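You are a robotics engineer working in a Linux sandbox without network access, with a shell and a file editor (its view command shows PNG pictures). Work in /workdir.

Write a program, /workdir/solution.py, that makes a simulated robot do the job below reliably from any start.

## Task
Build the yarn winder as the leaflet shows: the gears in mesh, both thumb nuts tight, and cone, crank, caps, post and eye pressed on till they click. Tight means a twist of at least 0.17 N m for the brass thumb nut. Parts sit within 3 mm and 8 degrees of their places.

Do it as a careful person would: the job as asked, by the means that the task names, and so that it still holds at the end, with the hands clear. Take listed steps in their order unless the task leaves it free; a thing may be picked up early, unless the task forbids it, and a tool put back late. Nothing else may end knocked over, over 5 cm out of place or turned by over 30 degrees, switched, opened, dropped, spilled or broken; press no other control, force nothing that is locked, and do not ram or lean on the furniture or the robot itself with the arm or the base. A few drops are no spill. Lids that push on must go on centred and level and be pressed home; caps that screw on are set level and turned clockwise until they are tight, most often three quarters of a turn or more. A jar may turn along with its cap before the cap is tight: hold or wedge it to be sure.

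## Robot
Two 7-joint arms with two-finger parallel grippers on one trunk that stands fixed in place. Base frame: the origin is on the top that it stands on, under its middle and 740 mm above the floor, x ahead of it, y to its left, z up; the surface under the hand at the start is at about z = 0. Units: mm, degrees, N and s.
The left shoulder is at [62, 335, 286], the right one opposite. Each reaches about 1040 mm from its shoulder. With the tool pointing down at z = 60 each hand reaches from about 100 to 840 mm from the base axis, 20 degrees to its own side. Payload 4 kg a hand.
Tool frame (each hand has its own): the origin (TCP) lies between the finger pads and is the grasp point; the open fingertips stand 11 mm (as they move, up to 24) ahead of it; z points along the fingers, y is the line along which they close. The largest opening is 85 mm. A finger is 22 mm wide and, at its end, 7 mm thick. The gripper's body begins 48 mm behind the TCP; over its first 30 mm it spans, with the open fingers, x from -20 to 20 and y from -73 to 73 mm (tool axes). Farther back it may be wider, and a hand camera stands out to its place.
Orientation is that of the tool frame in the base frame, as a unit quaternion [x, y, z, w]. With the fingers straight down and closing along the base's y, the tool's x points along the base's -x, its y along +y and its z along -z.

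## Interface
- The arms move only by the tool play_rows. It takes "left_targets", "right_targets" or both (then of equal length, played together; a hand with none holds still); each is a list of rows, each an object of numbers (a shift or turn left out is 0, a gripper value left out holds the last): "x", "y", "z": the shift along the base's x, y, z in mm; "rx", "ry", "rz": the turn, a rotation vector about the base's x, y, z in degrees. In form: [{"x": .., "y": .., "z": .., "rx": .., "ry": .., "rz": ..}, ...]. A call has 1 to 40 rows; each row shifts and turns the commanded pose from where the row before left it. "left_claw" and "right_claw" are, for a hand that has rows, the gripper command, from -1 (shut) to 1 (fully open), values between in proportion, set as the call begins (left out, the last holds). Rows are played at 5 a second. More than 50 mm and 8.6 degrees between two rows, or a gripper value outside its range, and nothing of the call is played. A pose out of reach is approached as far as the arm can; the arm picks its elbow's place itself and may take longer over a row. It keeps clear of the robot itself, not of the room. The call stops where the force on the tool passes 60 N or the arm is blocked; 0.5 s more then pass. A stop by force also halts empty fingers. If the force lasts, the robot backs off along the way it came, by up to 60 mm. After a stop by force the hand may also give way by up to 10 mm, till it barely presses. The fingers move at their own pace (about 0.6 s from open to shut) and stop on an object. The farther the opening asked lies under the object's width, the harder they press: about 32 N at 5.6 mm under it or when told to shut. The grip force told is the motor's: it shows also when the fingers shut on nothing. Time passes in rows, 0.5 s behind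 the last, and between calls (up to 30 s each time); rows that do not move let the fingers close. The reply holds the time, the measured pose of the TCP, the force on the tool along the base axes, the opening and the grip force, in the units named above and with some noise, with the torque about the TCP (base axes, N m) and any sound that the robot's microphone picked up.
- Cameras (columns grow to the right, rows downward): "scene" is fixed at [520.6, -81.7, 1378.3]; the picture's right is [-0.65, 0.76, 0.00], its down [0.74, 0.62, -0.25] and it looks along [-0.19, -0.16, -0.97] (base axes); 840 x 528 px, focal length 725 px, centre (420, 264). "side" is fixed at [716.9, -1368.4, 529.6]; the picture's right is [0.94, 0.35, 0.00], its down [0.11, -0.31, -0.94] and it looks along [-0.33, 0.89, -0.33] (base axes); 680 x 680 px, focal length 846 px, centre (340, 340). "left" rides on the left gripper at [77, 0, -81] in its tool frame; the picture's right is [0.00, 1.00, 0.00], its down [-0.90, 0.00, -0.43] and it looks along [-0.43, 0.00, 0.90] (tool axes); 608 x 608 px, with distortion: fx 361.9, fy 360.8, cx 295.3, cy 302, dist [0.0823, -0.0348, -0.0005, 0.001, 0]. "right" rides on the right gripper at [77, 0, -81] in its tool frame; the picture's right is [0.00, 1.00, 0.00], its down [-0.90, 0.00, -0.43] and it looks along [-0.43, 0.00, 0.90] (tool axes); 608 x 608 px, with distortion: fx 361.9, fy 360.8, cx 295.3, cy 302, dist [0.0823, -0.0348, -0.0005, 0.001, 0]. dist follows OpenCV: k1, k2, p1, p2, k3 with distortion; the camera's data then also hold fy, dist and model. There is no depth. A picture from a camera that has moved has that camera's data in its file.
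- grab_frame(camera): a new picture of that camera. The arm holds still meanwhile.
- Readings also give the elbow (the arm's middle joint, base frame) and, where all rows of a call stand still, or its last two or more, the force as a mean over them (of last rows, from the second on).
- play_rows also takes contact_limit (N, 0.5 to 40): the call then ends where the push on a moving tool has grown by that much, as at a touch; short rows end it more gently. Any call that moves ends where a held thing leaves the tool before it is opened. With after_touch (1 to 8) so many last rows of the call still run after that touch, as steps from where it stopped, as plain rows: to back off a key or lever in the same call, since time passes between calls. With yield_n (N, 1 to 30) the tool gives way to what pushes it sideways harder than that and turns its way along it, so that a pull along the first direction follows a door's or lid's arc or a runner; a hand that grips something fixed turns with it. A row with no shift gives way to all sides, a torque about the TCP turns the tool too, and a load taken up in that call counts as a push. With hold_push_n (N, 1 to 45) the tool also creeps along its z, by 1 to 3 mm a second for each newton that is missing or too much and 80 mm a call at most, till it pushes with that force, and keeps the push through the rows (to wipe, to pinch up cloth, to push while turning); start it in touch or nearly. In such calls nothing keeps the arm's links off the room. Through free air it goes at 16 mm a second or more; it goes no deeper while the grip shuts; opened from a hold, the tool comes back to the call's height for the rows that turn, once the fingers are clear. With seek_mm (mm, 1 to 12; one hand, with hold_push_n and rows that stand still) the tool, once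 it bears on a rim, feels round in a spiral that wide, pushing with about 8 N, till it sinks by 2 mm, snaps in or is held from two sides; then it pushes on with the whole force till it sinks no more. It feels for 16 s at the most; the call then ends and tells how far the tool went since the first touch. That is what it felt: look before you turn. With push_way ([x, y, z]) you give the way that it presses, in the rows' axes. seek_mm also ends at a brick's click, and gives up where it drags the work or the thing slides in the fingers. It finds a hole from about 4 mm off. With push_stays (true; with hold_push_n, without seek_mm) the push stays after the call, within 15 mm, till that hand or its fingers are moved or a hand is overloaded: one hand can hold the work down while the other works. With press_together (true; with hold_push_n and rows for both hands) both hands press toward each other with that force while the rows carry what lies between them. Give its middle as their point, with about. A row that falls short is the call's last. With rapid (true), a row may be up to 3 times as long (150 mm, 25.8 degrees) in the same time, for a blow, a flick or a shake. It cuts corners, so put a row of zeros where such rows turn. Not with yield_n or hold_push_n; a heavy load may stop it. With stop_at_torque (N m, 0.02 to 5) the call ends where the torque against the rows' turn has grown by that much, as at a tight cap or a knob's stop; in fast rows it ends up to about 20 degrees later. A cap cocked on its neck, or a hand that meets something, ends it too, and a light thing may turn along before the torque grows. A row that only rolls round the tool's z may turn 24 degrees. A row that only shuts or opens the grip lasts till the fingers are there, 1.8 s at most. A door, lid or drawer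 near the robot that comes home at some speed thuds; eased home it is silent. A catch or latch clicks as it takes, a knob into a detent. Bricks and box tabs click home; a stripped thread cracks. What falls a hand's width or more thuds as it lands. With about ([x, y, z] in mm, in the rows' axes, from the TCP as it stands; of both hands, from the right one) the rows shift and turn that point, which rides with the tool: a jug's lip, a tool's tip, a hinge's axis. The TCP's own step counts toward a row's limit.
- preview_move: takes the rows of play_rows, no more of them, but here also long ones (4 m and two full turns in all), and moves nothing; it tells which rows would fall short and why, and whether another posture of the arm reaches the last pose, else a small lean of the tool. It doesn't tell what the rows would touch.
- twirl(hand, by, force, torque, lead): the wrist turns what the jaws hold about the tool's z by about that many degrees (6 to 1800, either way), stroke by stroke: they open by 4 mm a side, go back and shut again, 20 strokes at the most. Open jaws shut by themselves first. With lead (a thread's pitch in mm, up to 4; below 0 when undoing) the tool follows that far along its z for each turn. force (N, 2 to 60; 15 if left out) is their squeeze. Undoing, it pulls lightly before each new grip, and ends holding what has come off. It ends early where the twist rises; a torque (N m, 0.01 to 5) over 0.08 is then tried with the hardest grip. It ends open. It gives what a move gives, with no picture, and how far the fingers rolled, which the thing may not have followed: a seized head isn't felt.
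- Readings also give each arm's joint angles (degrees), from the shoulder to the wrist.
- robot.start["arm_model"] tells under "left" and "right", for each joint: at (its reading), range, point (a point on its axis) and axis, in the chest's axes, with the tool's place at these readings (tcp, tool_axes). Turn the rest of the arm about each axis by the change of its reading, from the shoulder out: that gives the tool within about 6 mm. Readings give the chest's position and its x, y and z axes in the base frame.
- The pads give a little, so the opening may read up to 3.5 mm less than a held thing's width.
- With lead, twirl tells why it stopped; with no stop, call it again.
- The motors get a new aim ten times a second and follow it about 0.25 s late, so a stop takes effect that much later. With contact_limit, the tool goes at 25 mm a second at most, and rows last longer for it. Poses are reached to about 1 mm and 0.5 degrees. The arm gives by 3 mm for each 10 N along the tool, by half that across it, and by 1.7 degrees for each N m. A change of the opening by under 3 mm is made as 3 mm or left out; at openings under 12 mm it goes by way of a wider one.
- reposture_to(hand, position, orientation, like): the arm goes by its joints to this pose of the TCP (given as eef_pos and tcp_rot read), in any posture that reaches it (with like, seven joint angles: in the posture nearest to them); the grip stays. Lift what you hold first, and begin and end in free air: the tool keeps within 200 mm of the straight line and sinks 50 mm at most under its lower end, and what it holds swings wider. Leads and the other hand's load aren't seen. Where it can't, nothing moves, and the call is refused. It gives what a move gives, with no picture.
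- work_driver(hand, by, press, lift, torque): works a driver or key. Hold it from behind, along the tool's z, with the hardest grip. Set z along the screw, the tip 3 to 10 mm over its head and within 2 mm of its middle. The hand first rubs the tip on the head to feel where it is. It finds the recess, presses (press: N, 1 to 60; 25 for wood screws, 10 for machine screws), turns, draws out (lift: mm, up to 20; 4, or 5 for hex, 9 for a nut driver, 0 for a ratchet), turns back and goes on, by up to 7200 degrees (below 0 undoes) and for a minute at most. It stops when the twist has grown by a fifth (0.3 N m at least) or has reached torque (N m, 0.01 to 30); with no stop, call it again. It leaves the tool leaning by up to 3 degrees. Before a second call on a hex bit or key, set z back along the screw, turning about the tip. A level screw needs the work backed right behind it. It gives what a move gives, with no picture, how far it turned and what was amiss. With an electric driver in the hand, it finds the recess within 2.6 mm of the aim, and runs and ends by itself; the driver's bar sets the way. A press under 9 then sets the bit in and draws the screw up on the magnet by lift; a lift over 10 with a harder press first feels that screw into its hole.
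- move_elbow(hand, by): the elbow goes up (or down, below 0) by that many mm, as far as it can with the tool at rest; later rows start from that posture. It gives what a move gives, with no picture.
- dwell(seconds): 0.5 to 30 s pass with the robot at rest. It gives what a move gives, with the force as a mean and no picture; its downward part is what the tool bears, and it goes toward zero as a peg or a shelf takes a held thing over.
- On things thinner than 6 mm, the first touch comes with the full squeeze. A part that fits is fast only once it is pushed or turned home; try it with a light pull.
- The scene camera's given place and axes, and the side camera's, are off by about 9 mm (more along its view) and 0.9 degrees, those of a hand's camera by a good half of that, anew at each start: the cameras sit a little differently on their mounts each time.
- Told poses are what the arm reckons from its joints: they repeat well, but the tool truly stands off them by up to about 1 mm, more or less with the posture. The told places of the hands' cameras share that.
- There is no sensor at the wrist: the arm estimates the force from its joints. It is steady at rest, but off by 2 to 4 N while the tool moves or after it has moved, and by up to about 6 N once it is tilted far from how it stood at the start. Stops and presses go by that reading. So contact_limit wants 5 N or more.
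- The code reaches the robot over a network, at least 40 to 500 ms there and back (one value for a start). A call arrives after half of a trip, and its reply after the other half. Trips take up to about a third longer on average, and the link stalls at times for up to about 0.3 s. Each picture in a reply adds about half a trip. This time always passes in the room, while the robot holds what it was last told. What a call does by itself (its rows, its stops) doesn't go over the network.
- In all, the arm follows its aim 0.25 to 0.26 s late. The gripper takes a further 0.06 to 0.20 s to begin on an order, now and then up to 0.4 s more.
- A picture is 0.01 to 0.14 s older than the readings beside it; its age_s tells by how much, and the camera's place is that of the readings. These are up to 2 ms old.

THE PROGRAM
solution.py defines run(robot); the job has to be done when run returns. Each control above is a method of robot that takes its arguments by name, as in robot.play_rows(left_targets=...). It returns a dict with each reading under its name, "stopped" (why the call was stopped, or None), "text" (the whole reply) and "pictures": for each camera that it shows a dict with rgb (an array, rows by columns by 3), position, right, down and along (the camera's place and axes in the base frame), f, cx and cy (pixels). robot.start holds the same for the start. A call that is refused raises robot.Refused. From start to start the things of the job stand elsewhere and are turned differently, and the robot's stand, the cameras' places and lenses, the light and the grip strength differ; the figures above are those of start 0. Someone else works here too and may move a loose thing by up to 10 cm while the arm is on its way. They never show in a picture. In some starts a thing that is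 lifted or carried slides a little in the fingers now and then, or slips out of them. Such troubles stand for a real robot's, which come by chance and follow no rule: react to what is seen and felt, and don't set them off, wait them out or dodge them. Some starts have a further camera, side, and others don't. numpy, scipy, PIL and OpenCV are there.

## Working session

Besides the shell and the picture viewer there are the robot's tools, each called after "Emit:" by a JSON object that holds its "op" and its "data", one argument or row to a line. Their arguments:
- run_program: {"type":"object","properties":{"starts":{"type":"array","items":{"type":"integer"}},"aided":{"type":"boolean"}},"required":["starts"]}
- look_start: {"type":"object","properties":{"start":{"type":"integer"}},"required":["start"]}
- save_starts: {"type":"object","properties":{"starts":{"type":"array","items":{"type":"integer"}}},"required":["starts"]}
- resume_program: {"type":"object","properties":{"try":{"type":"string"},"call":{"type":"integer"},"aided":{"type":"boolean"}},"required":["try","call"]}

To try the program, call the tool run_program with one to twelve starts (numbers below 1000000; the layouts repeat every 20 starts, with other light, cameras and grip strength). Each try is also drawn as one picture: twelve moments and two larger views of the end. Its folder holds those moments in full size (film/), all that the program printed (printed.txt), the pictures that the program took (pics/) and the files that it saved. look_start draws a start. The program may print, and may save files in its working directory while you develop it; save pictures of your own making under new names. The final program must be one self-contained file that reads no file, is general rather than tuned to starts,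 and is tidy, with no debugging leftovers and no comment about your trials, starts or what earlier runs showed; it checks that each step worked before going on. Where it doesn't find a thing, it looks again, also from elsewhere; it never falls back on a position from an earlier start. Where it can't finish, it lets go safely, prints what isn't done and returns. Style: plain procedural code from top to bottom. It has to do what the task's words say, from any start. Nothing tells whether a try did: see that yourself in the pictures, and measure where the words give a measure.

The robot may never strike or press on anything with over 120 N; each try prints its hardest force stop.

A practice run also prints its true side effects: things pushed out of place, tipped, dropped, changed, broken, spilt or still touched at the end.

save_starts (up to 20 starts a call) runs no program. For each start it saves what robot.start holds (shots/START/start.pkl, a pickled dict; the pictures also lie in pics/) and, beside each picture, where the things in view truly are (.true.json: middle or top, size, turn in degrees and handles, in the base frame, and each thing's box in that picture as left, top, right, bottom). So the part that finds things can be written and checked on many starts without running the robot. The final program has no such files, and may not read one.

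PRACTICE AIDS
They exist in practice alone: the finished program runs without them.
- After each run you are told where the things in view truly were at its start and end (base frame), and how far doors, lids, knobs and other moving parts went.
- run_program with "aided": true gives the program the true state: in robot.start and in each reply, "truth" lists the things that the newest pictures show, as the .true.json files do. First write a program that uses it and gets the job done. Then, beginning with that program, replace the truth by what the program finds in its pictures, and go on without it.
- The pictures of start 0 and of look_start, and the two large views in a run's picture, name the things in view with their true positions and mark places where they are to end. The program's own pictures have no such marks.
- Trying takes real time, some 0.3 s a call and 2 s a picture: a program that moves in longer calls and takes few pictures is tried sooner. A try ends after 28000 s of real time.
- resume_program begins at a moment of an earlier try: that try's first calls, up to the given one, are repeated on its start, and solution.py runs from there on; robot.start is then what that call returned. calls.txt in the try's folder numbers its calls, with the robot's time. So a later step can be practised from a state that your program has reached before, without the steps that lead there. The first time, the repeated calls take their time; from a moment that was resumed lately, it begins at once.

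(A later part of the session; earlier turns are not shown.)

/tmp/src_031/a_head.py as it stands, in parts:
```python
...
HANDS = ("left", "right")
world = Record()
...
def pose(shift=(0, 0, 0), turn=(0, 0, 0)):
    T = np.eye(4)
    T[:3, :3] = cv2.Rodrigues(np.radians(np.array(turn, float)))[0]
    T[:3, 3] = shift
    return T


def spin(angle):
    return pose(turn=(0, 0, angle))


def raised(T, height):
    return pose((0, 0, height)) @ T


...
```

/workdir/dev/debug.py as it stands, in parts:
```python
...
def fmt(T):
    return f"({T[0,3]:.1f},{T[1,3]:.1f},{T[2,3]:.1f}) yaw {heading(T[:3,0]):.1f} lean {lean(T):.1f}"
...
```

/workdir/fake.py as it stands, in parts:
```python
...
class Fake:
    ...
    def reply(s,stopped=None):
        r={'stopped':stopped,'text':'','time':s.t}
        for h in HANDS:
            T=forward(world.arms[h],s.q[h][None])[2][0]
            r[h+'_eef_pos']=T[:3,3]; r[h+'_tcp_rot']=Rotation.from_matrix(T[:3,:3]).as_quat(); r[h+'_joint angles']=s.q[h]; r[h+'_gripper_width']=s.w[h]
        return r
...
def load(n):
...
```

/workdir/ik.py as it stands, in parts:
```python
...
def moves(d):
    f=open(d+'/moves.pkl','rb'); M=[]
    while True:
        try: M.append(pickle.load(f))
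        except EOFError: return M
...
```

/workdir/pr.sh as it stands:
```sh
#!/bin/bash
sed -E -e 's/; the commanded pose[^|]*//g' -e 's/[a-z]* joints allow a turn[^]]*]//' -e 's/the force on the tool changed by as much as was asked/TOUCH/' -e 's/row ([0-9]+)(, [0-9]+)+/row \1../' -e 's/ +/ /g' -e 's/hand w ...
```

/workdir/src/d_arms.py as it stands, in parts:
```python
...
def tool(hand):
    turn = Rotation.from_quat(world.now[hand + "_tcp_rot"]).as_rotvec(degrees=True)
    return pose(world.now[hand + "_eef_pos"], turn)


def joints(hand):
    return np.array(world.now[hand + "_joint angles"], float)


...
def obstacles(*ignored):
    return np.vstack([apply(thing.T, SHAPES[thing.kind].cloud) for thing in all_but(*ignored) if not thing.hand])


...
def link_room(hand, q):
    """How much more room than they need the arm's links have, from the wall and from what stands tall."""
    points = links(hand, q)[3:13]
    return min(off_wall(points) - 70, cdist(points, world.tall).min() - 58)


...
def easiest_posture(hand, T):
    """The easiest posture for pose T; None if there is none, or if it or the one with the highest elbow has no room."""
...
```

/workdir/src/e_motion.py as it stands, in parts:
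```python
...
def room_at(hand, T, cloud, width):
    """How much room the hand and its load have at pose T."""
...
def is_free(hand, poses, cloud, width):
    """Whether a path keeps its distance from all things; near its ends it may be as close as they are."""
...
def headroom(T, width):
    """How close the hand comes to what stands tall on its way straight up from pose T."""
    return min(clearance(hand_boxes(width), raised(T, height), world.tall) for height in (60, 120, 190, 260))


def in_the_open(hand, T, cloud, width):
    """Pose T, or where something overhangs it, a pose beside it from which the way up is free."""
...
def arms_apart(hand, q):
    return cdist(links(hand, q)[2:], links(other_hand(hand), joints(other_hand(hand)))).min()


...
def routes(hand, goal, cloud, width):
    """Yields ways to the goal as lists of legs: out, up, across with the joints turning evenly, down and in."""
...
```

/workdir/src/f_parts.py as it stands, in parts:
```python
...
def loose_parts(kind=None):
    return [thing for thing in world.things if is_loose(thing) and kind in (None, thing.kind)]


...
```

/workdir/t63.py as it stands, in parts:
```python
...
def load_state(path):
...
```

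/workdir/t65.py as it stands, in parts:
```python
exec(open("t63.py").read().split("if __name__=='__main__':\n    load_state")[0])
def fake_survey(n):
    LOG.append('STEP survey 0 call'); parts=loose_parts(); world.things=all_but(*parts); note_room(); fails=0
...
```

```bash
cd /workdir; ps aux --sort=-%cpu | head -4; cat /tmp/all_c/*.txt; ls -la --time-style=full-iso runs/032_*/log.txt runs/032_*/film.png; ls runs/032_start120 | head; for s in 134 136 137 138 139 127 131; do tail -1 runs/032_start$s/log.txt; done
```

```text
USER       PID %CPU %MEM    VSZ   RSS TTY      STAT START   TIME COMMAND
agent    10389 50.0  0.1   7112  4236 ?        R    12:55   0:00 ps aux --sort=-%cpu
root      9155  0.8  0.0      0     0 ?        I    09:01   2:02 [kdamond.0]
1  survey fails 0 t 143 OK cpu 312 t 657 prev-short 5 repost 0 detours {'bush': 2, 'spacer': 1, 'nut': 1, 'cone': 2, 'green cap': 1, 'crank': 1, 'end cap': 1, 'eye': 1}  elbows 26 worst [110, 65, 338]
10  survey fails 0 t 166 OK cpu 389 t 660 prev-short 41 repost 3 detours {'bush': 1, 'double gear': 1, 'spacer': 2, 'cone': 1, 'crank': 1, 'eye': 1}  elbows 38 worst [90, 94, 306]
12  survey fails 0 t 135 OK cpu 348 t 593 prev-short 58 repost 0 detours {'cone': 2, 'crank': 1, 'end cap': 1, 'eye': 1} {'third bush:the left arm found no way': 7} elbows 33 worst [89, 74, 327]
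13  survey fails 0 t 131 OK cpu 178 t 560 prev-short 0 repost 1 detours {'cone': 1, 'crank': 1, 'eye': 2}  elbows 24 worst [114, 139, 321]
15  survey fails 0 t 138 OK cpu 405 t 664 prev-short 1 repost 1 detours {'drive gear': 1, 'spacer': 1, 'nut': 1, 'cone': 1, 'crank': 1, 'grip': 1, 'end cap': 1, 'eye': 1}  elbows 30 worst [105, 83, 322]
2  survey fails 0 t 123 OK cpu 158 t 609 prev-short 8 repost 1 detours {'spacer': 1, 'cone': 2, 'crank': 2, 'grip': 1, 'eye': 2}  elbows 20 worst [108, 102, 330]
3  survey fails 0 t 112 OK cpu 320 t 586 prev-short 40 repost 1 detours {'cone': 2, 'crank': 1, 'eye': 1} {'first bush:the left arm found no way': 5} elbows 27 worst [86, 86, 304]
4  survey fails 0 t 121 OK cpu 387 t 580 prev-short 0 repost 0 detours {'drive gear': 1, 'nut': 1, 'cone': 2, 'crank': 1, 'eye': 1}  elbows 25 worst [104, 133, 300]
5  survey fails 0 t 124 OK cpu 650 t 611 prev-short 8 repost 1 detours {'bush': 1, 'drive gear': 1, 'spacer': 1, 'nut': 1, 'cone': 1, 'crank': 1, 'grip': 1, 'eye': 1}  elbows 27 worst [96, 125, 319]
6  survey fails 0 t 105 OK cpu 343 t 679 prev-short 0 repost 1 detours {'bush': 1, 'spacer': 1, 'cone': 2, 'crank': 1, 'eye': 2}  elbows 34 worst [91, 74, 345]
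9  survey fails 0 t 121 OK cpu 137 t 646 prev-short 2 repost 0 detours {'bush': 1, 'drive gear': 1, 'cone': 2, 'crank': 1, 'eye': 1}  elbows 36 worst [('wall', (67, 'l', [32, 42, -7, 49, 4, 90, 142], 'survey 0')), 69, 324]
-rw-r--r-- 1 agent agent   21950 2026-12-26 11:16:48.712503068 +0000 runs/032_start120/log.txt
-rw-r--r-- 1 agent agent 1619610 1970-01-01 00:00:00.000000000 +0000 runs/032_start127/film.png
-rw-r--r-- 1 agent agent   48189 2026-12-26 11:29:20.300503068 +0000 runs/032_start127/log.txt
-rw-r--r-- 1 agent agent 1735248 1970-01-01 00:00:00.000000000 +0000 runs/032_start131/film.png
-rw-r--r-- 1 agent agent   34123 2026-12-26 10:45:21.116503068 +0000 runs/032_start131/log.txt
-rw-r--r-- 1 agent agent 1564443 1970-01-01 00:00:00.000000000 +0000 runs/032_start134/film.png
-rw-r--r-- 1 agent agent   34306 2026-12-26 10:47:17.544503068 +0000 runs/032_start134/log.txt
-rw-r--r-- 1 agent agent 1536336 1970-01-01 00:00:00.000000000 +0000 runs/032_start136/film.png
-rw-r--r-- 1 agent agent   35273 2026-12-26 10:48:36.192503068 +0000 runs/032_start136/log.txt
-rw-r--r-- 1 agent agent 1499794 1970-01-01 00:00:00.000000000 +0000 runs/032_start137/film.png
-rw-r--r-- 1 agent agent   39785 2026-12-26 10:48:18.756503068 +0000 runs/032_start137/log.txt
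-rw-r--r-- 1 agent agent 1502096 1970-01-01 00:00:00.000000000 +0000 runs/032_start138/film.png
-rw-r--r-- 1 agent agent   32596 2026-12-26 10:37:49.604503068 +0000 runs/032_start138/log.txt
-rw-r--r-- 1 agent agent 1773395 1970-01-01 00:00:00.000000000 +0000 runs/032_start139/film.png
-rw-r--r-- 1 agent agent   29323 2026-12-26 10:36:12.416503068 +0000 runs/032_start139/log.txt
log.txt
moves.pkl
o003_calib.jpg
o006_calib.jpg
o015_take_bush.jpg
o016_line_bush.jpg
o017_done_bush.jpg
o019_take_bush.jpg
o020_line_bush.jpg
o021_done_bush.jpg
[1732s c615 p124] END real 3834 cpu 726
[1748s c565 p107] END real 3870 cpu 655
[1900s c664 p110] END real 3851 cpu 672
[1556s c538 p97] END real 3260 cpu 469
[1517s c515 p103] END real 3136 cpu 459
[2324s c788 p168] END real 6348 cpu 1569
[1648s c575 p114] END real 3707 cpu 585
```

```bash
cd /workdir && python3 sm.py 032 200 25 2>&1 | head -150
```

```text
== 032_start120 [1077s c397 p72] SETBACK the right arm found no way | third bush: the grip on the bush failed / third bush: a part is not where it was / cone: the right arm found no way
  setup: 1 search views
  setup p7: posture right [-24. 26. -57. 116. -30. 53. 109.] [ 16. 16. -3. 118. -48. 67. 129.]
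  setup: 1 search views
  setup: 1 search views
  setup: 1 search views
  setup: 1 search views
  setup: 1 search views
  setup: 1 search views
  second bush p19: posture right [ -6. 33. -48. 126. 40. 38. 80.] [ 27. 23. -2. 127. 2. 29. 119.]
  third bush p23: SETBACK the grip on the bush failed
  third bush p25: look bush [ 0.8 1.5 -0. 0. 0. 0. ] fit 0.00 share 1.01 score 0.14
  third bush p25: SETBACK a part is not where it was
  third bush: 1 search views
  third bush p29: examined bush [188. -35. 13.] promise 0.95 (188.3,-34.4,0.0) yaw 0.0 lean 0.0 score 0.67 colour 0.59 even 1 certainty 15.6
  third bush p30: posture right [105. 31. 53. 128. -42. 40. -52.] [ 64. 24. -2. 127. 2. 29. -98.]
  drive gear p45: check drive gear [ 0. 0. 1.9 0. 0. -0.1] 0.55 []
  cone p71: detour cone right 120 (159,10,21) yaw -145 lean 95 to (169,57,20) yaw -85 lean 95
  cone p72: SETBACK the right arm found no way
== 032_start127 [2324s c788 p168] END real 6348 cpu 1569 | pinion: the pinion slipped out of the fingers / The yarn winder is built.
  setup: 5 search views
  setup: 2 search views
  setup: 1 search views
  setup: 4 search views
  setup p18: posture right [ 70. -21. -46. 126. -15. 69. 132.] [140. -13. 3. 127. 1. 65. 103.]
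  setup: 1 search views
  setup: 3 search views
  setup: 4 search views
  setup p26: posture right [ -4. -3. -69. 124. -18. 79. 152.] [ 87. -3. 16. 126. -16. 77. 145.]
  setup: 2 search views
  setup: 1 search views
  setup p29: posture right [-42. -0. 52. 121. -8. 78. -23.] [-133. 3. -41. 119. -8. 77. -25.]
  setup: 1 search views
  pinion p40: stopped: play_rows stopped in row 4 (right hand): the held thing left the tool
  pinion p40: SETBACK the pinion slipped out of the fingers
  pinion: 1 search views
  pinion p42: posture right [ 12. 37. -44. 107. 42. 30. 160.] [ 67. 32. 37. 109. -50. 35. -119.]
  pinion p44: examined pinion [421. 47. 32.] promise 0.59 (421.5,46.2,0.0) yaw -4.5 lean 0.0 score 0.49 colour 0.54 even 1 certainty 12.1
  pinion: 2 search views
  pinion p50: stopped: play_rows stopped in row 2 (left hand): the arm was blocked (upper arm on something outside)
  pinion p51: examined double gear [-8. 66. 10.] promise 0.32 (51.5,104.6,25.2) yaw -45.1 lean 75.8 score 0.02 colour -0.16 even 0 certainty -0.0
  pinion p51: posture right [-71. 69. 8. 42. -57. 66. 96.] [-84. 75. -42. 39. -4. 58. 78.]
  pinion p52: posture right [ -36. 62. -13. 60. -112. -53. 81.] [-13. 66. 44. 62. -0. 37. -64.]
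  pinion p54: examined double gear [ 600. -997. 10.] promise 0.25 (625.5,-994.7,34.6) yaw -120.4 lean 98.8 score 0.07 colour 0.99 even 0 certainty -0.0
  pinion p54: posture right [ 146. 45. -22. 106. 46. 77. -166.] [ 10. -54. -128. 105. 0. 57. -114.]
== 032_start131 [1648s c575 p114] END real 3707 cpu 585 | third bush: the grip on the bush failed / third bush: a part is not where it was / The yarn winder is built.
  setup: 5 search views
  setup p11: posture right [ 78. 18. 11. 114. 13. 90. -161.] [ 121. 34. 76. 116. 1. 86. -128.]
  setup: 2 search views
  third bush p23: SETBACK the grip on the bush failed
  third bush p25: look bush [ 5. -17.1 -0. 0. 0. 0. ] fit 0.00 share 1.01 score 0.07
  third bush p25: SETBACK a part is not where it was
  third bush: 1 search views
  third bush p29: examined bush [ 744. -446. 13.] promise 0.90 (744.0,-446.9,0.0) yaw 0.0 lean 0.0 score 0.52 colour 0.53 even 1 certainty 10.4
  pinion p34: detour pinion right 15 (259,-329,0) yaw 48 lean 0 to (432,-418,0) yaw 20 lean 0
  double gear p40: detour double gear right 30 (210,-373,0) yaw 43 lean 0 to (520,-508,0) yaw 40 lean 0
  drive gear p46: detour drive gear right -15 (714,-658,-0) yaw -6 lean 0 to (520,-508,0) yaw 0 lean 0
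  first spacer p54: in hand spacer [-0.1 -0.2 -0. 0. 0. -0. ] 0.23 USED [-2. -0.7 3.1 -0. 0.4 -0.1] 0.40
  second spacer p58: in hand spacer [-0.3 -0.2 0. -0. -0. -0. ] 0.22 USED [-2.5 -0.5 3.4 0. 1.5 -0.4] 0.38
  platter p72: detour platter right 15 (157,-106,0) yaw 0 lean 0 to (437,-135,0) yaw -60 lean 0
  cone p78: detour cone right -60 (268,19,20) yaw -66 lean 95 to (297,-27,0) yaw 100 lean 0
  green cap p86: in hand green cap [ 0. -0.5 0. -0. 0. 0. ] 0.36 USED [-1.4 -0.8 1.9 -0. -0.3 0.1] 0.60
  crank p88: detour crank right 45 (749,-526,13) yaw -68 lean 90 to (279,-9,0) yaw -160 lean 0
  crank p88: posture right [-49. 57. -19. 86. -56. 28. 112.] [-63. 65. -46. 85. -2. 19. 70.]
  crank p89: posture right [ 9. 42. -12. 132. -70. 39. -13.] [-17. 56. -51. 131. -19. 14. -63.]
  crank p92: twist 10 [-0.4 0.9 8.6 -0.1 0.1 11.1]
  crank p92: twist -10 [-1.4 0.9 4.1 0.5 0.3 -9.7]
  crank p93: check crank [ 0. 0. 2.1 0. 0. -1.5] 0.54 []
  end cap p100: posture right [-33. 40. -47. 93. 32. 62. 95.] [ -6. 31. -2. 95. 1. 55. 122.]
  end cap p102: check end cap [0. 0. 4.9 0. 0. 0. ] 0.22 []
  post p104: look post [ 4.3 -0.7 0. 0. 0. -0.1] fit 0.74 share 1.01 score 0.26
== 032_start134 [1732s c615 p124] END real 3834 cpu 726 | first bush: the bush slipped out of the fingers / second nut: the nut slipped out of the fingers / The yarn winder is built.
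  setup: 5 search views
  setup p11: posture right [-31. 9. 49. 114. -10. 81. -6.] [-79. 8. -6. 112. -5. 79. -15.]
  setup: 1 search views
  setup: 2 search views
  setup: 1 search views
  first bush p17: stopped: play_rows stopped in row 2 (right hand): the held thing left the tool
  first bush p17: SETBACK the bush slipped out of the fingers
  first bush: 1 search views
  first bush p21: examined bush [ 401. -115. 13.] promise 1.08 (401.0,-114.3,0.0) yaw 0.0 lean 0.0 score 0.60 colour 0.59 even 1 certainty 13.3
  third bush p30: detour bush right 15 (277,-240,-0) yaw 0 lean 0 to (416,-120,0) yaw -20 lean 0
  double gear p40: detour double gear right 30 (182,-246,-0) yaw -41 lean 0 to (291,3,0) yaw -120 lean 0
  drive gear p46: detour drive gear right -15 (729,-624,-0) yaw 0 lean 0 to (291,3,0) yaw 180 lean 0
  drive gear p47: detour drive gear right -15 (729,-624,0) yaw 80 lean 0 to (291,3,0) yaw -100 lean 0
  drive gear p49: in hand drive gear [-0.5 -0.2 0.1 0. 0. 2.8] 0.29 loose 0.36
  drive gear p50: posture right [ 29. 38. 48. 103. -34. 54. -41.] [ -3. 32. -2. 101. 1. 47. -74.]
  second spacer p59: in hand spacer [-0.4 0.2 0. 0. -0. 0. ] 0.28 USED [-1.7 0.2 2.1 0. 0.2 0.1] 0.40
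  second nut p69: detour nut right -60 (823,-309,-0) yaw 0 lean 0 to (309,-14,0) yaw -140 lean 0
  second nut p70: stopped: play_rows stopped in row 5 (right hand): the held thing left the tool
  second nut p70: SETBACK the nut slipped out of the fingers
  second nut: 1 search views
  second nut p72: posture right [-29. 52. -15. 92. -72. 23. 117.] [-46. 62. -47. 91. 17. 10. 43.]
  second nut p74: examined nut [ 833. -347. 7.] promise 1.02 (832.9,-347.0,0.0) yaw 0.0 lean 0.0 score 0.57 colour 0.69 even 1 certainty 15.1
  second nut p75: detour nut right 30 (832,-347,0) yaw 0 lean 0 to (309,-14,0) yaw -160 lean 0
  platter p83: in hand platter [ 0.8 0.6 0.1 -0. 0. -0. ] 0.30 USED [-0.2 0.5 2.9 0. -0.1 -0.4] 0.53
  cone p85: detour cone right 45 (361,-180,20) yaw 124 lean 95 to (380,-120,0) yaw -20 lean 0
== 032_start136 [1748s c565 p107] END real 3870 cpu 655 | end cap: a part is not where it was / The yarn winder is built.
  setup: 1 search views
  setup: 1 search views
  setup: 2 search views
  setup: 1 search views
  second spacer p43: in hand spacer [ 0.3 0.1 0. 0. -0. -0. ] 0.18 loose 0.18
  first nut p51: in hand nut [-0.8 0.6 0. -0. 0. 0. ] 0.43 USED [-2.6 0.6 2.3 0. -0.7 -0.3] 0.64
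  second nut p55: in hand nut [-0.3 0.4 0. 0. -0. -0. ] 0.44 USED [-2.2 0.5 2.4 0. -0.7 -0.6] 0.64
  platter p58: posture right [-14. 32. -57. 118. 36. 49. 25.] [ 25. 20. -3. 119. 1. 41. 61.]
  platter p59: posture right [-14. 32. -57. 117. 36. 50. 40.] [ 24. 20. -3. 119. 1. 41. 76.]
  cone p62: detour cone left 45 (181,-4,21) yaw 61 lean 95 to (435,-3,0) yaw -140 lean 0
  green cap p69: posture right [ 71. 18. 57. 114. -19. 57. -111.] [ 24. 13. -4. 113. 1. 54. -134.]
  crank p72: detour crank right -45 (335,-450,13) yaw 117 lean 90 to (360,21,0) yaw 20 lean 0
  crank p76: twist 10 [ 1.9 -1.5 9.2 -0.2 -0.1 10.7]
  crank p76: twist -10 [-0.2 -0.5 4.9 -0.1 -0. -9.6]
  grip p82: check grip [0. 0. 6.3 0. 0. 0. ] 0.16 []
  grip p83: in hand grip [ 0.1 0.1 0. 0. -0. 0. ] 0.14 USED [ 1. 0.8 8.5 -0. 1.5 0.3] 0.28
  end cap p87: look end cap [-0.4 -0.2 -0. 0. 0. 0. ] fit 0.00 share 1.01 score 0.09
  end cap p87: SETBACK a part is not where it was
  end cap: 1 search views
  end cap p90: posture right [ -21. 38. -8. 104. -141. -40. -106.] [ 5. 40. 31. 105. -1. 33. 109.]
  end cap p91: examined end cap [ 500. -533. 6.] promise 0.59 (500.8,-533.0,0.0) yaw 0.0 lean 0.0 score 0.40 colour 0.73 even 1 certainty 6.7
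  end cap p92: posture right [ -44. 43. -31. 96. -152. -49. -74.] [-26. 39. -2. 96. 1. 45. 129.]
  end cap p93: look end cap [ 0.2 -0.1 0. 0. 0. 0. ] fit 0.66 share 1.01 score 0.29
  end cap p93: posture right [ -41. 26. -65. 123. -149. -50. 106.] [ 5. 13. -4. 124. 1. 43. -40.]
  end cap p94: in hand end cap [-2.2 0.2 -0.1 0. -0. -0. ] 0.40 USED [-1.2 0.3 -1.2 0. 0.9 -0. ] 0.46
== 032_start137 [1900s c664 p110] END real 3851 cpu 672 | double gear: a part is not where it was / The yarn winder is built.
  setup p0: posture right [ 16. 32. 6. 126. -56. 58. 157.] [-28. 48. -58. 125. -9. 33. 106.]
  setup p3: posture left [ 13. 32. -61. 121. 37. 49. 54.] [ 58. 18. 3. 122. -1. 40. 95.]
  setup: 2 search views
  setup p8: posture right [ 26. -29. -88. 115. -23. 93. -162.] [ 80. 31. -89. 115. 12. 81. 122.]
  setup: 1 search views
  setup: 2 search views
  setup: 1 search views
  setup: 1 search views
  pinion p26: posture left [ 43. 24. -53. 132. 33. 38. -18.] [ 87. 15. 3. 133. -2. 32. 20.]
  double gear p30: detour double gear left 30 (184,340,0) yaw -46 lean 0 to (110,-129,0) yaw -60 lean 0
  double gear p31: look double gear [ 0.9 -0.4 -0. 0. 0. -43.3] fit 0.00 share 1.01 score 0.13
  double gear p31: SETBACK a part is not where it was
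  double gear: 1 search views
  double gear p32: posture left [-76. 26. -53. 137. 23. 50. -27.] [-32. 16. 3. 139. 1. 45. 4.]
  double gear p33: posture left [ 34. 36. -6. 123. 19. 66. -175.] [ 77. 48. 58. 125. -12. 63. -128.]
  double gear p33: reposture left [ 46. 18. -35. 75. 10. 90. -10.] [72. 14. 3. 76. -1. 89. 1.]
  double gear p34: posture left [ -95. 38. 40. 134. -34. 70. -164.] [ 14. -49. 123. 134. 13. 54. 126.]
  double gear p35: examined double gear [179. 408. 18.] promise 0.55 (178.9,407.0,0.0) yaw 0.7 lean 0.0 score 0.54 colour 0.77 even 1 certainty 37.9
  double gear p36: detour double gear left 30 (178,407,0) yaw 0 lean 0 to (110,-129,0) yaw -60 lean 0
  double gear p37: detour double gear left 30 (179,407,0) yaw -44 lean 0 to (110,-129,0) yaw -100 lean 0
  platter p67: detour platter left 15 (275,382,-0) yaw 0 lean 0 to (161,-154,0) yaw 60 lean 0
  cone p74: detour cone left 120 (-64,187,21) yaw 31 lean 95 to (161,-154,20) yaw 111 lean 95
  cone p76: detour cone right 75 (161,-154,20) yaw 111 lean 95 to (35,145,0) yaw 20 lean 0
  cone p76: posture right [ 76. 30. -11. 124. 19. 47. -170.] [ 111. 33. 37. 125. -10. 46. -136.]
  cone p76: reposture right [ 54. 16. -23. 75. 7. 90. -6.] [68. 15. -3. 76. 1. 89. -1.]
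== 032_start138 [1556s c538 p97] END real 3260 cpu 469 | The yarn winder is built.
```

```bash
cd /workdir && tail -22 runs/032_start120/log.txt | cut -c1-260; ls -la --time-style=full-iso runs/032_start120 | sort -k6,7 | awk '{print $7,$9}' | cut -c1-8,19- | awk 'NR%5==0' | tail -22; ls -la --time-style=full-iso runs/032_start120 | sort -k6,7 | tail -5; python3 - <<'EOF'
import pickle,numpy as np
np.set_printoptions(precision=1,suppress=True,linewidth=200)
f=open('runs/032_start120/moves.pkl','rb'); M=[]
while True:
    try: M.append(pickle.load(f))
    except EOFError: break
for m in M[-8:]: print(m[0],{k:(len(v) if isinstance(v,list) else v) for k,v in m[1].items()},{h:(m[2][h][0].round(),m[2][h][1][:3,3].round()) for h in m[2]},m[3],m[4])
EOF
```

```text
[1017s c379 p68] twist -80 [ -0.2   0.3  10.1   0.1   0.1 -80.1]
[1018s c380 p68] push 4 {} F [0.2, -0.2, 3.4] M [0.11, 0.02, -0.16] w 23.7 g 28.5 
[1018s c380 p68] twist -90 [  0.1  -0.2   9.7   0.1  -0.  -90. ]
[1019s c381 p68] push 4 {} F [0.0, -1.5, 3.4] M [0.12, -0.11, 0.0] w 23.7 g 29.1 
[1019s c381 p68] twist -100 [  -0.3   -0.     9.2   -0.2    0.4 -100.1]
[1025s c384 p69] in hand platter [ 0.2  0.2 -0.   0.   0.   0.3] 0.61 loose 0.61
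[1025s c384 p69] winder [-0. -0.  0.  0.  0. -0.] 0.68
[1028s c385 p69] hover [ 0.  -0.2 12.4 -0.4 -0.1  0.2] F [0.1, 0.6, 1.1] M [0.06, 0.07, 0.04] w 23.7 g 28.7
[1030s c386 p69] lower [ 0.1  0.  10.2 -0.1  0.   0.1] F [-0.5, 0.1, 1.1] M [0.3, -0.05, 0.0] w 23.7 g 28.9
[1031s c387 p69] push 4 {} F [0.6, 0.3, -0.1] M [0.09, 0.07, -0.07] w 23.7 g 28.5 
[1031s c387 p69] twist -10 [ -0.6   0.    9.5  -0.1  -0.1 -10.1]
[1032s c388 p69] push 4 {} F [0.0, -0.2, 0.9] M [0.1, -0.11, -0.09] w 23.7 g 27.9 
[1032s c388 p69] twist -20 [  0.3   0.2   7.    0.2   0.4 -19.9]
[1049s c389 p69] push 8 {'seek_mm': 3} F [-0.91, -0.77, 7.68] M [0.11, -0.19, -0.11] w 23.7 g 29.3 the right tool went since the first touch: [-2.9, 1.0, -0.2]
[1049s c389 p69] sought [ -1.8   1.2   0.8   0.4  -0.3 -18.8]
[1052s c391 p70] winder [-0.  -0.1  0.   0.   0.   0. ] 0.59
[1052s c391 p70] check platter [0.  0.  1.3 0.  0.  0. ] 0.57 []
[1052s c391 p71] STEP cone 0 call 462
[1052s c391 p71] detour cone right 120 (159.8,10.8,21.1) yaw -145.2 lean 95.7 to (169.1,57.9,20.9) yaw -85.2 lean 95.7
[1069s c393 p72] look cone [ 2.3 -3.4 -0.6  0.  -0.  -1.2] fit 0.80 share 1.01 score 0.80
[1076s c396 p72] grip cone right tilt 120 [ 0.6 -0.7 -0.3  0.1 -0.1  0. ] F [0.06, 1.46, 1.13] M [-0.08, 0.02, 0.04] w 33.9 g 29.0
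[1077s c397 p72] SETBACK the right arm found no way
09:46:53 o006_calib.jpg
09:58:37 state_second_bush_0.pkl
09:59:50 o023_take_bush.jpg
10:01:27 o029_exam2_bush.jpg
10:02:39 state_pinion_0.pkl
10:04:22 o039_take_double_gear.jpg
10:05:41 o044_line_drive_gear.jpg
10:07:31 o049_done_spacer.jpg
10:08:34 state_bridge_0.pkl
10:09:54 o059_take_nut.jpg
10:15:34 o064_line_nut.jpg
10:21:30 o069_line_platter.jpg
10:22:58 o072_take_cone.jpg
-rw-r--r--  1 agent agent   47454 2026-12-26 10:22:58.682972039 +0000 o072_take_cone.jpg
-rw-r--r--  1 agent agent  395227 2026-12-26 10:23:02.664503068 +0000 moves.pkl
-rw-r--r--  1 agent agent     112 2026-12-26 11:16:48.712503068 +0000 printed.txt
-rw-r--r--  1 agent agent   21950 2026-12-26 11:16:48.712503068 +0000 log.txt
drwxr-xr-x  2 agent agent   28672 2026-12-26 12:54:53.748503068 +0000 .link
play_rows {'right_targets': 4, 'hold_push_n': 8, 'push_way': 3, 'seek_mm': 3} {'left': (array([ 40., -18.,   0.,  75.,   0., 108.,   0.]), array([221., 195., 560.])), 'right': (array([ 32.,  20.,  -6., 128.,   3.,  32.,  76.]), array([ 309., -140.,  109.]))} None 1049.4
play_rows {'right_targets': 1, 'right_claw': -0.2517647058823529} {'left': (array([ 40., -18.,   0.,  75.,   0., 108.,   0.]), array([221., 195., 560.])), 'right': (array([ 32.,  20.,  -6., 128.,   3.,  32.,  76.]), array([ 309., -140.,  110.]))} None 1050.9
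play_rows {'right_targets': 2} {'left': (array([ 40., -18.,   0.,  75.,   0., 108.,   0.]), array([221., 195., 560.])), 'right': (array([ 32.,  14.,  -6., 125.,   2.,  41.,  75.]), array([ 306., -142.,  149.]))} None 1052.0
play_rows {'right_targets': 15, 'right_claw': 0.11764705882352944} {'left': (array([ 40., -18.,   0.,  75.,   0., 108.,   0.]), array([221., 195., 560.])), 'right': (array([ 67.,  37.,   4., 105., -16.,  61., -18.]), array([148.,   3.,  94.]))} None 1068.6
play_rows {'right_targets': 1, 'right_claw': 0.11764705882352944} {'left': (array([ 40., -18.,   0.,  75.,   0., 108.,   0.]), array([221., 195., 560.])), 'right': (array([ 66.,  38.,   4., 106., -17.,  59., -18.]), array([147.,  -3.,  84.]))} None 1070.7
play_rows {'right_targets': 2, 'contact_limit': 10} {'left': (array([ 40., -18.,   0.,  75.,   0., 108.,   0.]), array([221., 195., 560.])), 'right': (array([ 67.,  42.,   2., 112., -18.,  48., -16.]), array([126., -18.,  29.]))} None 1073.8
play_rows {'right_targets': 1, 'right_claw': -1.0} {'left': (array([ 40., -18.,   0.,  75.,   0., 108.,   0.]), array([221., 195., 560.])), 'right': (array([ 67.,  42.,   2., 112., -18.,  48., -16.]), array([127., -17.,  30.]))} None 1075.6
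play_rows {'right_targets': 2} {'left': (array([ 40., -18.,   0.,  75.,   0., 108.,   0.]), array([221., 195., 560.])), 'right': (array([ 67.,  38.,   2., 111., -17.,  53., -18.]), array([126., -17.,  64.]))} None 1076.7
```

```bash
cd /workdir && W=230 ./pr.sh 032_start127 | grep -v "^\[.*\] *\(hover\|lower\|push\|winder\|grip\|stroke\|in hand\|check\|sought\|SOUND\)" | awk '{print}' | sed -n 1,175p | grep -v "elbow" | cut -c1-230
```

```text
[0s c0 p0] base spotted 0.97050464 (488.0,-308.0,0.0) yaw -45.0 lean 0.0
[7s c2 p1] calib view right (505.0,-288.9,134.7) yaw -120.0 lean 179.8 fill 0.96 [-12. 0. 0. 0. 0. 0.]
[18s c4 p2] calib view right (459.1,-327.1,135.1) yaw 59.8 lean 179.9 fill 0.98 [0. 4. 0. 0. 0. 0.]
[28s c8 p3] calib view right (545.9,-351.4,135.2) yaw 150.2 lean 154.9 fill 0.97 [ 0. -4. 0. 0. 0. 0.]
[28s c8 p3] fit base right 3 [ 0.6 1.2 -0.1 0. 0. -1.2] [-1.3 4.2 -1.7 0.4 0.1 1.3] 0.77
[46s c13 p4] calib view left (483.5,-222.7,135.0) yaw -90.0 lean 154.9 fill 0.98 [ 3.4 -1.2 0.1 0. 0. 1.2]
[57s c17 p5] calib view left (470.5,-284.0,134.5) yaw 90.2 lean 159.8 fill 0.97 [-4.6 2.8 0.1 0. 0. 1.2]
[67s c21 p6] calib view left (391.6,-300.2,134.9) yaw -0.1 lean 154.8 fill 0.99 [3.4 2.8 0.1 0. 0. 1.2]
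[67s c21 p6] fit base left 3 [ 0.2 0.6 -0.4 0. 0. 0.2] [ 3.7 -1.1 2.8 -0.4 -0.3 0.8] 0.72
[67s c21 p6] leaflet (-4.0,165.0,0.0) yaw -2.0 lean 0.0 (-4.8,165.1,0.0) yaw -1.5 lean 0.0 0.45
[67s c21 p6] found bridge (564.9,-239.0,11.2) yaw -41.3 lean 0.0 rank 0.46 weight 1.2
[67s c21 p6] found crank (471.8,-491.4,13.1) yaw -179.0 lean 90.0 rank 0.53 weight 0.8
[67s c21 p6] found cone (275.0,-212.2,20.9) yaw 1.6 lean 95.7 rank 0.63 weight 0.7
[67s c21 p6] found end cap (402.6,-366.9,-0.1) yaw 0.0 lean 0.0 rank 0.61 weight 8.4
[67s c21 p6] found platter (270.9,-364.5,-0.4) yaw 0.0 lean 0.0 rank 0.60 weight 1.3
[67s c21 p6] found green cap (440.3,-92.4,-0.2) yaw 0.0 lean 0.0 rank 0.59 weight 1.3
[67s c21 p6] found bush (483.5,-137.3,0.0) yaw 0.0 lean 0.0 rank 0.56 weight 3.4
[67s c21 p6] found nut (563.8,-611.6,-0.0) yaw 0.0 lean 0.0 rank 0.43 weight 0.5
[67s c21 p6] found spacer (367.9,-452.8,-0.2) yaw 0.0 lean 0.0 rank 0.42 weight 3.2
[67s c21 p6] found eye (348.4,-522.7,7.8) yaw 145.8 lean 90.0 rank 0.34 weight 1.4
[117s c28 p7] search 0 ['bush', 'nut', 'pinion', 'drive gear', 'spacer', 'double gear', 'grip', 'post'] [234. -54. 6.] [('spacer', 0.32), ('bush', 0.3), ('bush', 0.28)]
[117s c28 p7] found bush (281.7,-17.0,0.0) yaw 0.0 lean 0.0 rank 0.48 weight 0.8
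[117s c28 p7] found pinion (421.3,41.3,-0.0) yaw 23.5 lean 0.0 rank 0.34 weight 0.7
[117s c28 p7] found post (377.4,-55.6,0.0) yaw 24.7 lean 0.0 rank 0.34 weight 0.8
[130s c30 p8] search 1 ['bush', 'nut', 'drive gear', 'spacer', 'double gear', 'grip'] [ 827. -456. 6.] [('spacer', 0.32), ('bush', 0.3), ('bush', 0.28)]
[130s c30 p8] found nut (857.2,-479.3,-0.1) yaw 0.0 lean 0.0 rank 0.48 weight 0.8
[130s c30 p8] found grip (660.4,-555.4,0.0) yaw 0.0 lean 0.0 rank 0.45 weight 0.8
[130s c30 p8] found spacer (751.6,-500.3,0.0) yaw 0.0 lean 0.0 rank 0.42 weight 1.0
[144s c32 p9] search 2 ['bush', 'drive gear', 'double gear'] [ 669. -399. 6.] [('bush', 0.36), ('bush', 0.35), ('drive gear', 0.26)]
[144s c32 p9] found bush (677.5,-399.2,-0.2) yaw 0.0 lean 0.0 rank 0.48 weight 4.3
[144s c32 p9] found drive gear (621.4,-459.8,0.1) yaw 87.7 lean 0.0 rank 0.43 weight 3.2
[157s c34 p10] search 3 ['double gear'] [ 555. -786. 6.] []
[167s c36 p11] search 4 ['double gear'] [ 156. -406. 6.] []
[186s c39 p12] search 5 ['double gear'] [ -51. -190. 6.] []
[201s c42 p13] search 6 ['double gear'] [449. 47. 6.] []
[212s c47 p14] search 7 ['double gear'] [ 174. -424. 6.] []
[230s c50 p15] search 8 ['double gear'] [ 951. -440. 6.] []
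[236s c52 p16] search 9 ['double gear'] [ 520. -785. 6.] []
[246s c54 p17] search 10 ['double gear'] [147. 1. 6.] []
[253s c57 p18] search 11 ['double gear'] [364. 208. 6.] []
[266s c60 p18] posture right [ 70. -21. -46. 126. -15. 69. 132.] [140. -13. 3. 127. 1. 65. 103.]
[266s c60 p19] search 12 ['double gear'] [ -87. -189. 6.] []
[285s c66 p20] search 13 ['double gear'] [ 786. -738. 6.] []
[295s c68 p21] search 14 ['double gear'] [ 207. -531. 6.] []
[302s c70 p22] search 15 ['double gear'] [ 847. -332. 6.] []
[314s c73 p23] search 16 ['double gear'] [ 43. 109. 6.] []
[320s c75 p24] search 17 ['double gear'] [ 570. -910. 6.] []
[330s c77 p25] search 18 ['double gear'] [484. 47. 6.] []
[336s c79 p26] search 19 ['double gear'] [1021. -477. 6.] []
[355s c84 p26] posture right [ -4. -3. -69. 124. -18. 79. 152.] [ 87. -3. 16. 126. -16. 77. 145.]
[355s c84 p27] search 20 ['double gear'] [ -69. -207. 6.] []
[366s c86 p28] search 21 ['double gear'] [259. 281. 6.] []
[376s c89 p29] search 22 ['double gear'] [ 542. -556. 6.] []
[388s c92 p29] posture right [-42. -0. 52. 121. -8. 78. -23.] [-133. 3. -41. 119. -8. 77. -25.]
[388s c92 p30] search 23 ['double gear'] [ 138. -424. 6.] []
[388s c92 p30] STEP first bush 0 call 122
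[398s c94 p31] look bush [2. 2.4 0. 0. 0. 0. ] fit 0.89 share 1.01 score 0.70
[416s c105 p33] STEP second bush 0 call 138
[422s c107 p34] look bush [-2.2 -0.9 -0. 0. 0. 0. ] fit 0.94 share 1.01 score 0.74
[441s c117 p36] STEP third bush 0 call 153
[452s c120 p37] look bush [ 0.7 1.7 -0. 0. 0. 0. ] fit 0.91 share 1.01 score 0.74
[474s c130 p39] STEP pinion 0 call 169
[481s c132 p40] look pinion [-1.7 5. -0.1 0. 0. 0.4] fit 0.82 share 1.01 score 0.58
[491s c138 p40] stopped: play_rows stopped in row 4 (right hand): the held thing left the tool
[491s c138 p40] SETBACK the pinion slipped out of the fingers
[495s c140 p41] search 0 ['pinion', 'double gear'] [413. 48. 6.]
[516s c152 p42] posture right [ 12. 37. -44. 107. 42. 30. 160.] [ 67. 32. 37. 109. -50. 35. -119.]
[524s c157 p44] examined pinion [421. 47. 32.] promise 0.59 (421.5,46.2,0.0) yaw -4.5 lean 0.0 score 0.49 colour 0.54 even 1 certainty 12.1
[559s c159 p45] search 1 ['double gear'] [395. 31. 6.]
[568s c161 p47] search 2 ['double gear'] [ 495. -290. 6.]
[621s c183 p50] LINKS left -2 [ -19.7 19.5 -144.6 79.3 22.4 109.8 -49.9]
[623s c185 p50] LINKS left -4 [ -34.8 18.8 -150.6 77.7 19.3 109.3 -37.4]
[623s c185 p50] stopped: play_rows stopped in row 2 (left hand): the arm was blocked (upper arm on something outside)
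[650s c199 p51] examined double gear [-8. 66. 10.] promise 0.32 (51.5,104.6,25.2) yaw -45.1 lean 75.8 score 0.02 colour -0.16 even 0 certainty -0.0
[696s c204 p51] posture right [-71. 69. 8. 42. -57. 66. 96.] [-84. 75. -42. 39. -4. 58. 78.]
[701s c206 p52] posture right [ -36. 62. -13. 60. -112. -53. 81.] [-13. 66. 44. 62. -0. 37. -64.]
[704s c208 p54] examined double gear [ 600. -997. 10.] promise 0.25 (625.5,-994.7,34.6) yaw -120.4 lean 98.8 score 0.07 colour 0.99 even 0 certainty -0.0
[744s c211 p54] posture right [ 146. 45. -22. 106. 46. 77. -166.] [ 10. -54. -128. 105. 0. 57. -114.]
[746s c213 p55] posture right [ 145. 45. -22. 106. 46. 77. -166.] [ 10. -54. -128. 105. 0. 57. -114.]
[769s c224 p56] reposture left [ -90. -17. -147. 76. -9. 90. 12.] [72. 14. 3. 76. -1. 89. 1.]
[769s c224 p56] refused it found no way there; nothing moved
[797s c240 p57] examined double gear [-61. -12. 10.] promise 0.22 (-112.5,-75.7,24.4) yaw -28.4 lean 67.7 score 0.03 colour 0.08 even 0 certainty -0.0
[844s c247 p57] posture right [-126. -36. -135. 94. -66. 88. 129.] [ 28. 30. -2. 95. -49. 66. 116.]
[844s c247 p58] search 3 ['double gear'] [259. 281. 6.]
[857s c250 p59] posture right [ -70. 10. -153. 125. 5. 65. 34.] [ 88. -11. 4. 126. 1. 65. 35.]
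[857s c250 p60] search 4 ['double gear'] [ 91. -122. 6.]
[862s c252 p61] posture right [ -73. -19. -146. 137. -6. 47. 22.] [ 82. 16. -3. 138. 4. 46. 2.]
[889s c262 p64] examined double gear [ 88. -184. 19.] promise 0.39 (95.5,-182.8,27.5) yaw -4.8 lean 120.2 score 0.17 colour 0.42 even 0 certainty 0.0
[939s c271 p65] search 5 ['double gear'] [ 845. -438. 6.]
[947s c274 p67] search 6 ['double gear'] [ 538. -768. 6.]
[956s c276 p68] posture right [ 78. 36. 19. 113. 70. 31. -127.] [103. 47. 58. 114. 4. 13. -67.]
[958s c278 p69] posture right [ 78. 36. 18. 112. 70. 31. -126.] [103. 47. 58. 114. 4. 13. -67.]
[962s c280 p71] examined double gear [596. 37. 10.] promise 0.13 (581.0,84.4,26.0) yaw 140.5 lean 59.2 score 0.37 colour 0.03 even 0 certainty 0.0
[1001s c283 p72] search 7 ['double gear'] [ 156. -442. 6.]
[1014s c286 p73] stopped: play_rows stopped in row 18 (left hand): the arm was blocked (upper arm on something outside)
[1018s c289 p73] reposture left [ -86. -18. -142. 75. -11. 91. 14.] [72. 14. 3. 76. -1. 89. 1.]
[1018s c289 p73] refused it found no way there; nothing moved
[1030s c294 p74] search 8 ['double gear'] [ 97. 125. 6.]
[1039s c296 p75] posture right [ 17. 37. 16. 125. -58. 62. 166.] [-30. 52. -54. 123. -6. 34. 110.]
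[1050s c301 p78] examined double gear [244. 6. 10.] promise 0.19 (186.1,-8.1,39.7) yaw -128.2 lean 119.1 score 0.18 colour 0.45 even 0 certainty 0.0
[1086s c304 p79] search 9 ['double gear'] [429. -41. 6.]
[1091s c306 p81] search 10 ['double gear'] [452. 189. 6.]
[1119s c317 p85] examined double gear [ 88. -184. 19.] promise 0.39 (89.2,-183.9,0.0) yaw -4.3 lean 0.0 score 0.35 colour 0.46 even 1 certainty 15.1
[1119s c317 p86] STEP pinion 1 call 403
[1166s c323 p87] look pinion [ 0.1 -0.6 0.1 0. 0. 36.3] fit 0.86 share 1.01 score 0.56
```

```bash
cd /workdir && cat > t70.py <<'EOF'
exec(open("t65.py").read().split("if __name__=='__main__':\n  for")[0])
def moves(d):
    f=open(d+'/moves.pkl','rb'); M=[]
    while True:
        try: M.append(pickle.load(f))
        except EOFError: return M
np.set_printoptions(precision=1,suppress=True,linewidth=200)
if __name__=='__main__':
    load_state('runs/032_start120/state_cone_0.pkl'); M=moves('runs/032_start120')
    world.robot.q={h:M[-2][2][h][0] for h in HANDS}; world.now=world.robot.reply()
    part=loose_parts('cone')[0]; part.T=pose((2.3,-3.4,0))@part.T; part.hand='right'; part.in_hand=inv(tool('right'))@part.T; part.width=33.5; world.robot.w['right']=33.9
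    world.robot.q={h:M[-1][2][h][0] for h in HANDS}; world.now=world.robot.reply(); part.T=tool('right')@part.in_hand
    cloud=obstacles(); T=tool('right')
    print(fmt(T),room_at('right',T,cloud,33.9),headroom(T,33.9),link_room('right',joints('right')),arms_apart('right',joints('right')),fmt(in_the_open('right',T,cloud,33.9)))
    G=raised(pose((169.1,57.9,20.9))@spin(60)@pose(-part.T[:3,3])@part.T,30)@inv(part.in_hand)
    print(fmt(G),easiest_posture('right',G),room_at('right',G,cloud,33.9),headroom(G,33.9),fmt(in_the_open('right',G,cloud,33.9)))
    t0=time.time(); n=0
    for legs in routes('right',G,cloud,33.9):
        P=[T]+[x for l in legs for x in l]; n+=1
        rooms=np.array([room_at('right',x,cloud,33.9) for x in P[::2]]); i=rooms.argmin()
        print(n,len(P),is_free('right',P,cloud,33.9),rooms.min().round(),fmt(P[2*i]),2*i,'%.1f'%(time.time()-t0))
        if n>12: break
    print(n,time.time()-t0)
EOF
OMP_NUM_THREADS=1 timeout 200 python3 t70.py
```

```text
(126.4,-17.3,64.9) yaw 33.9 lean 155.9 14.412606524637013 25.442930266911016 107.30286120398634 226.73796528701203 (126.4,-17.3,64.9) yaw 33.9 lean 155.9
(172.8,14.7,59.3) yaw 93.9 lean 155.9 [76.4 43.7 -1.4 98.6  8.5 61.3 10.6] 25.137512354509255 30.0 (172.8,14.7,59.3) yaw 93.9 lean 155.9
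1 51 False 9.0 (135.7,-14.3,64.9) yaw 50.8 lean 156.7 14 0.2
2 53 False 9.0 (136.6,-13.9,64.9) yaw 52.1 lean 156.7 16 0.2
3 42 False 4.0 (136.7,-23.3,64.9) yaw 64.6 lean 153.7 22 0.4
4 70 False 4.0 (135.9,-23.7,64.9) yaw 63.6 lean 153.7 32 0.5
5 60 False 8.0 (127.1,-17.2,110.0) yaw 35.2 lean 156.0 6 0.7
6 63 False 7.0 (126.4,-17.3,110.0) yaw 33.9 lean 155.9 6 0.7
7 45 False 7.0 (126.4,-17.9,110.0) yaw 34.8 lean 155.8 6 0.9
8 81 False 6.0 (126.4,-18.5,110.0) yaw 35.8 lean 155.7 8 1.0
9 66 False 7.0 (126.4,-17.3,112.2) yaw 33.9 lean 155.9 6 1.3
10 71 False 7.0 (126.4,-17.3,112.2) yaw 33.9 lean 155.9 6 1.4
11 52 False 7.0 (126.4,-17.3,112.2) yaw 33.9 lean 155.9 6 1.7
12 92 False 7.0 (126.4,-17.3,112.2) yaw 33.9 lean 155.9 6 1.8
13 84 False 3.0 (133.7,-11.5,64.9) yaw 44.9 lean 179.9 24 2.4
13 2.406818151473999
```

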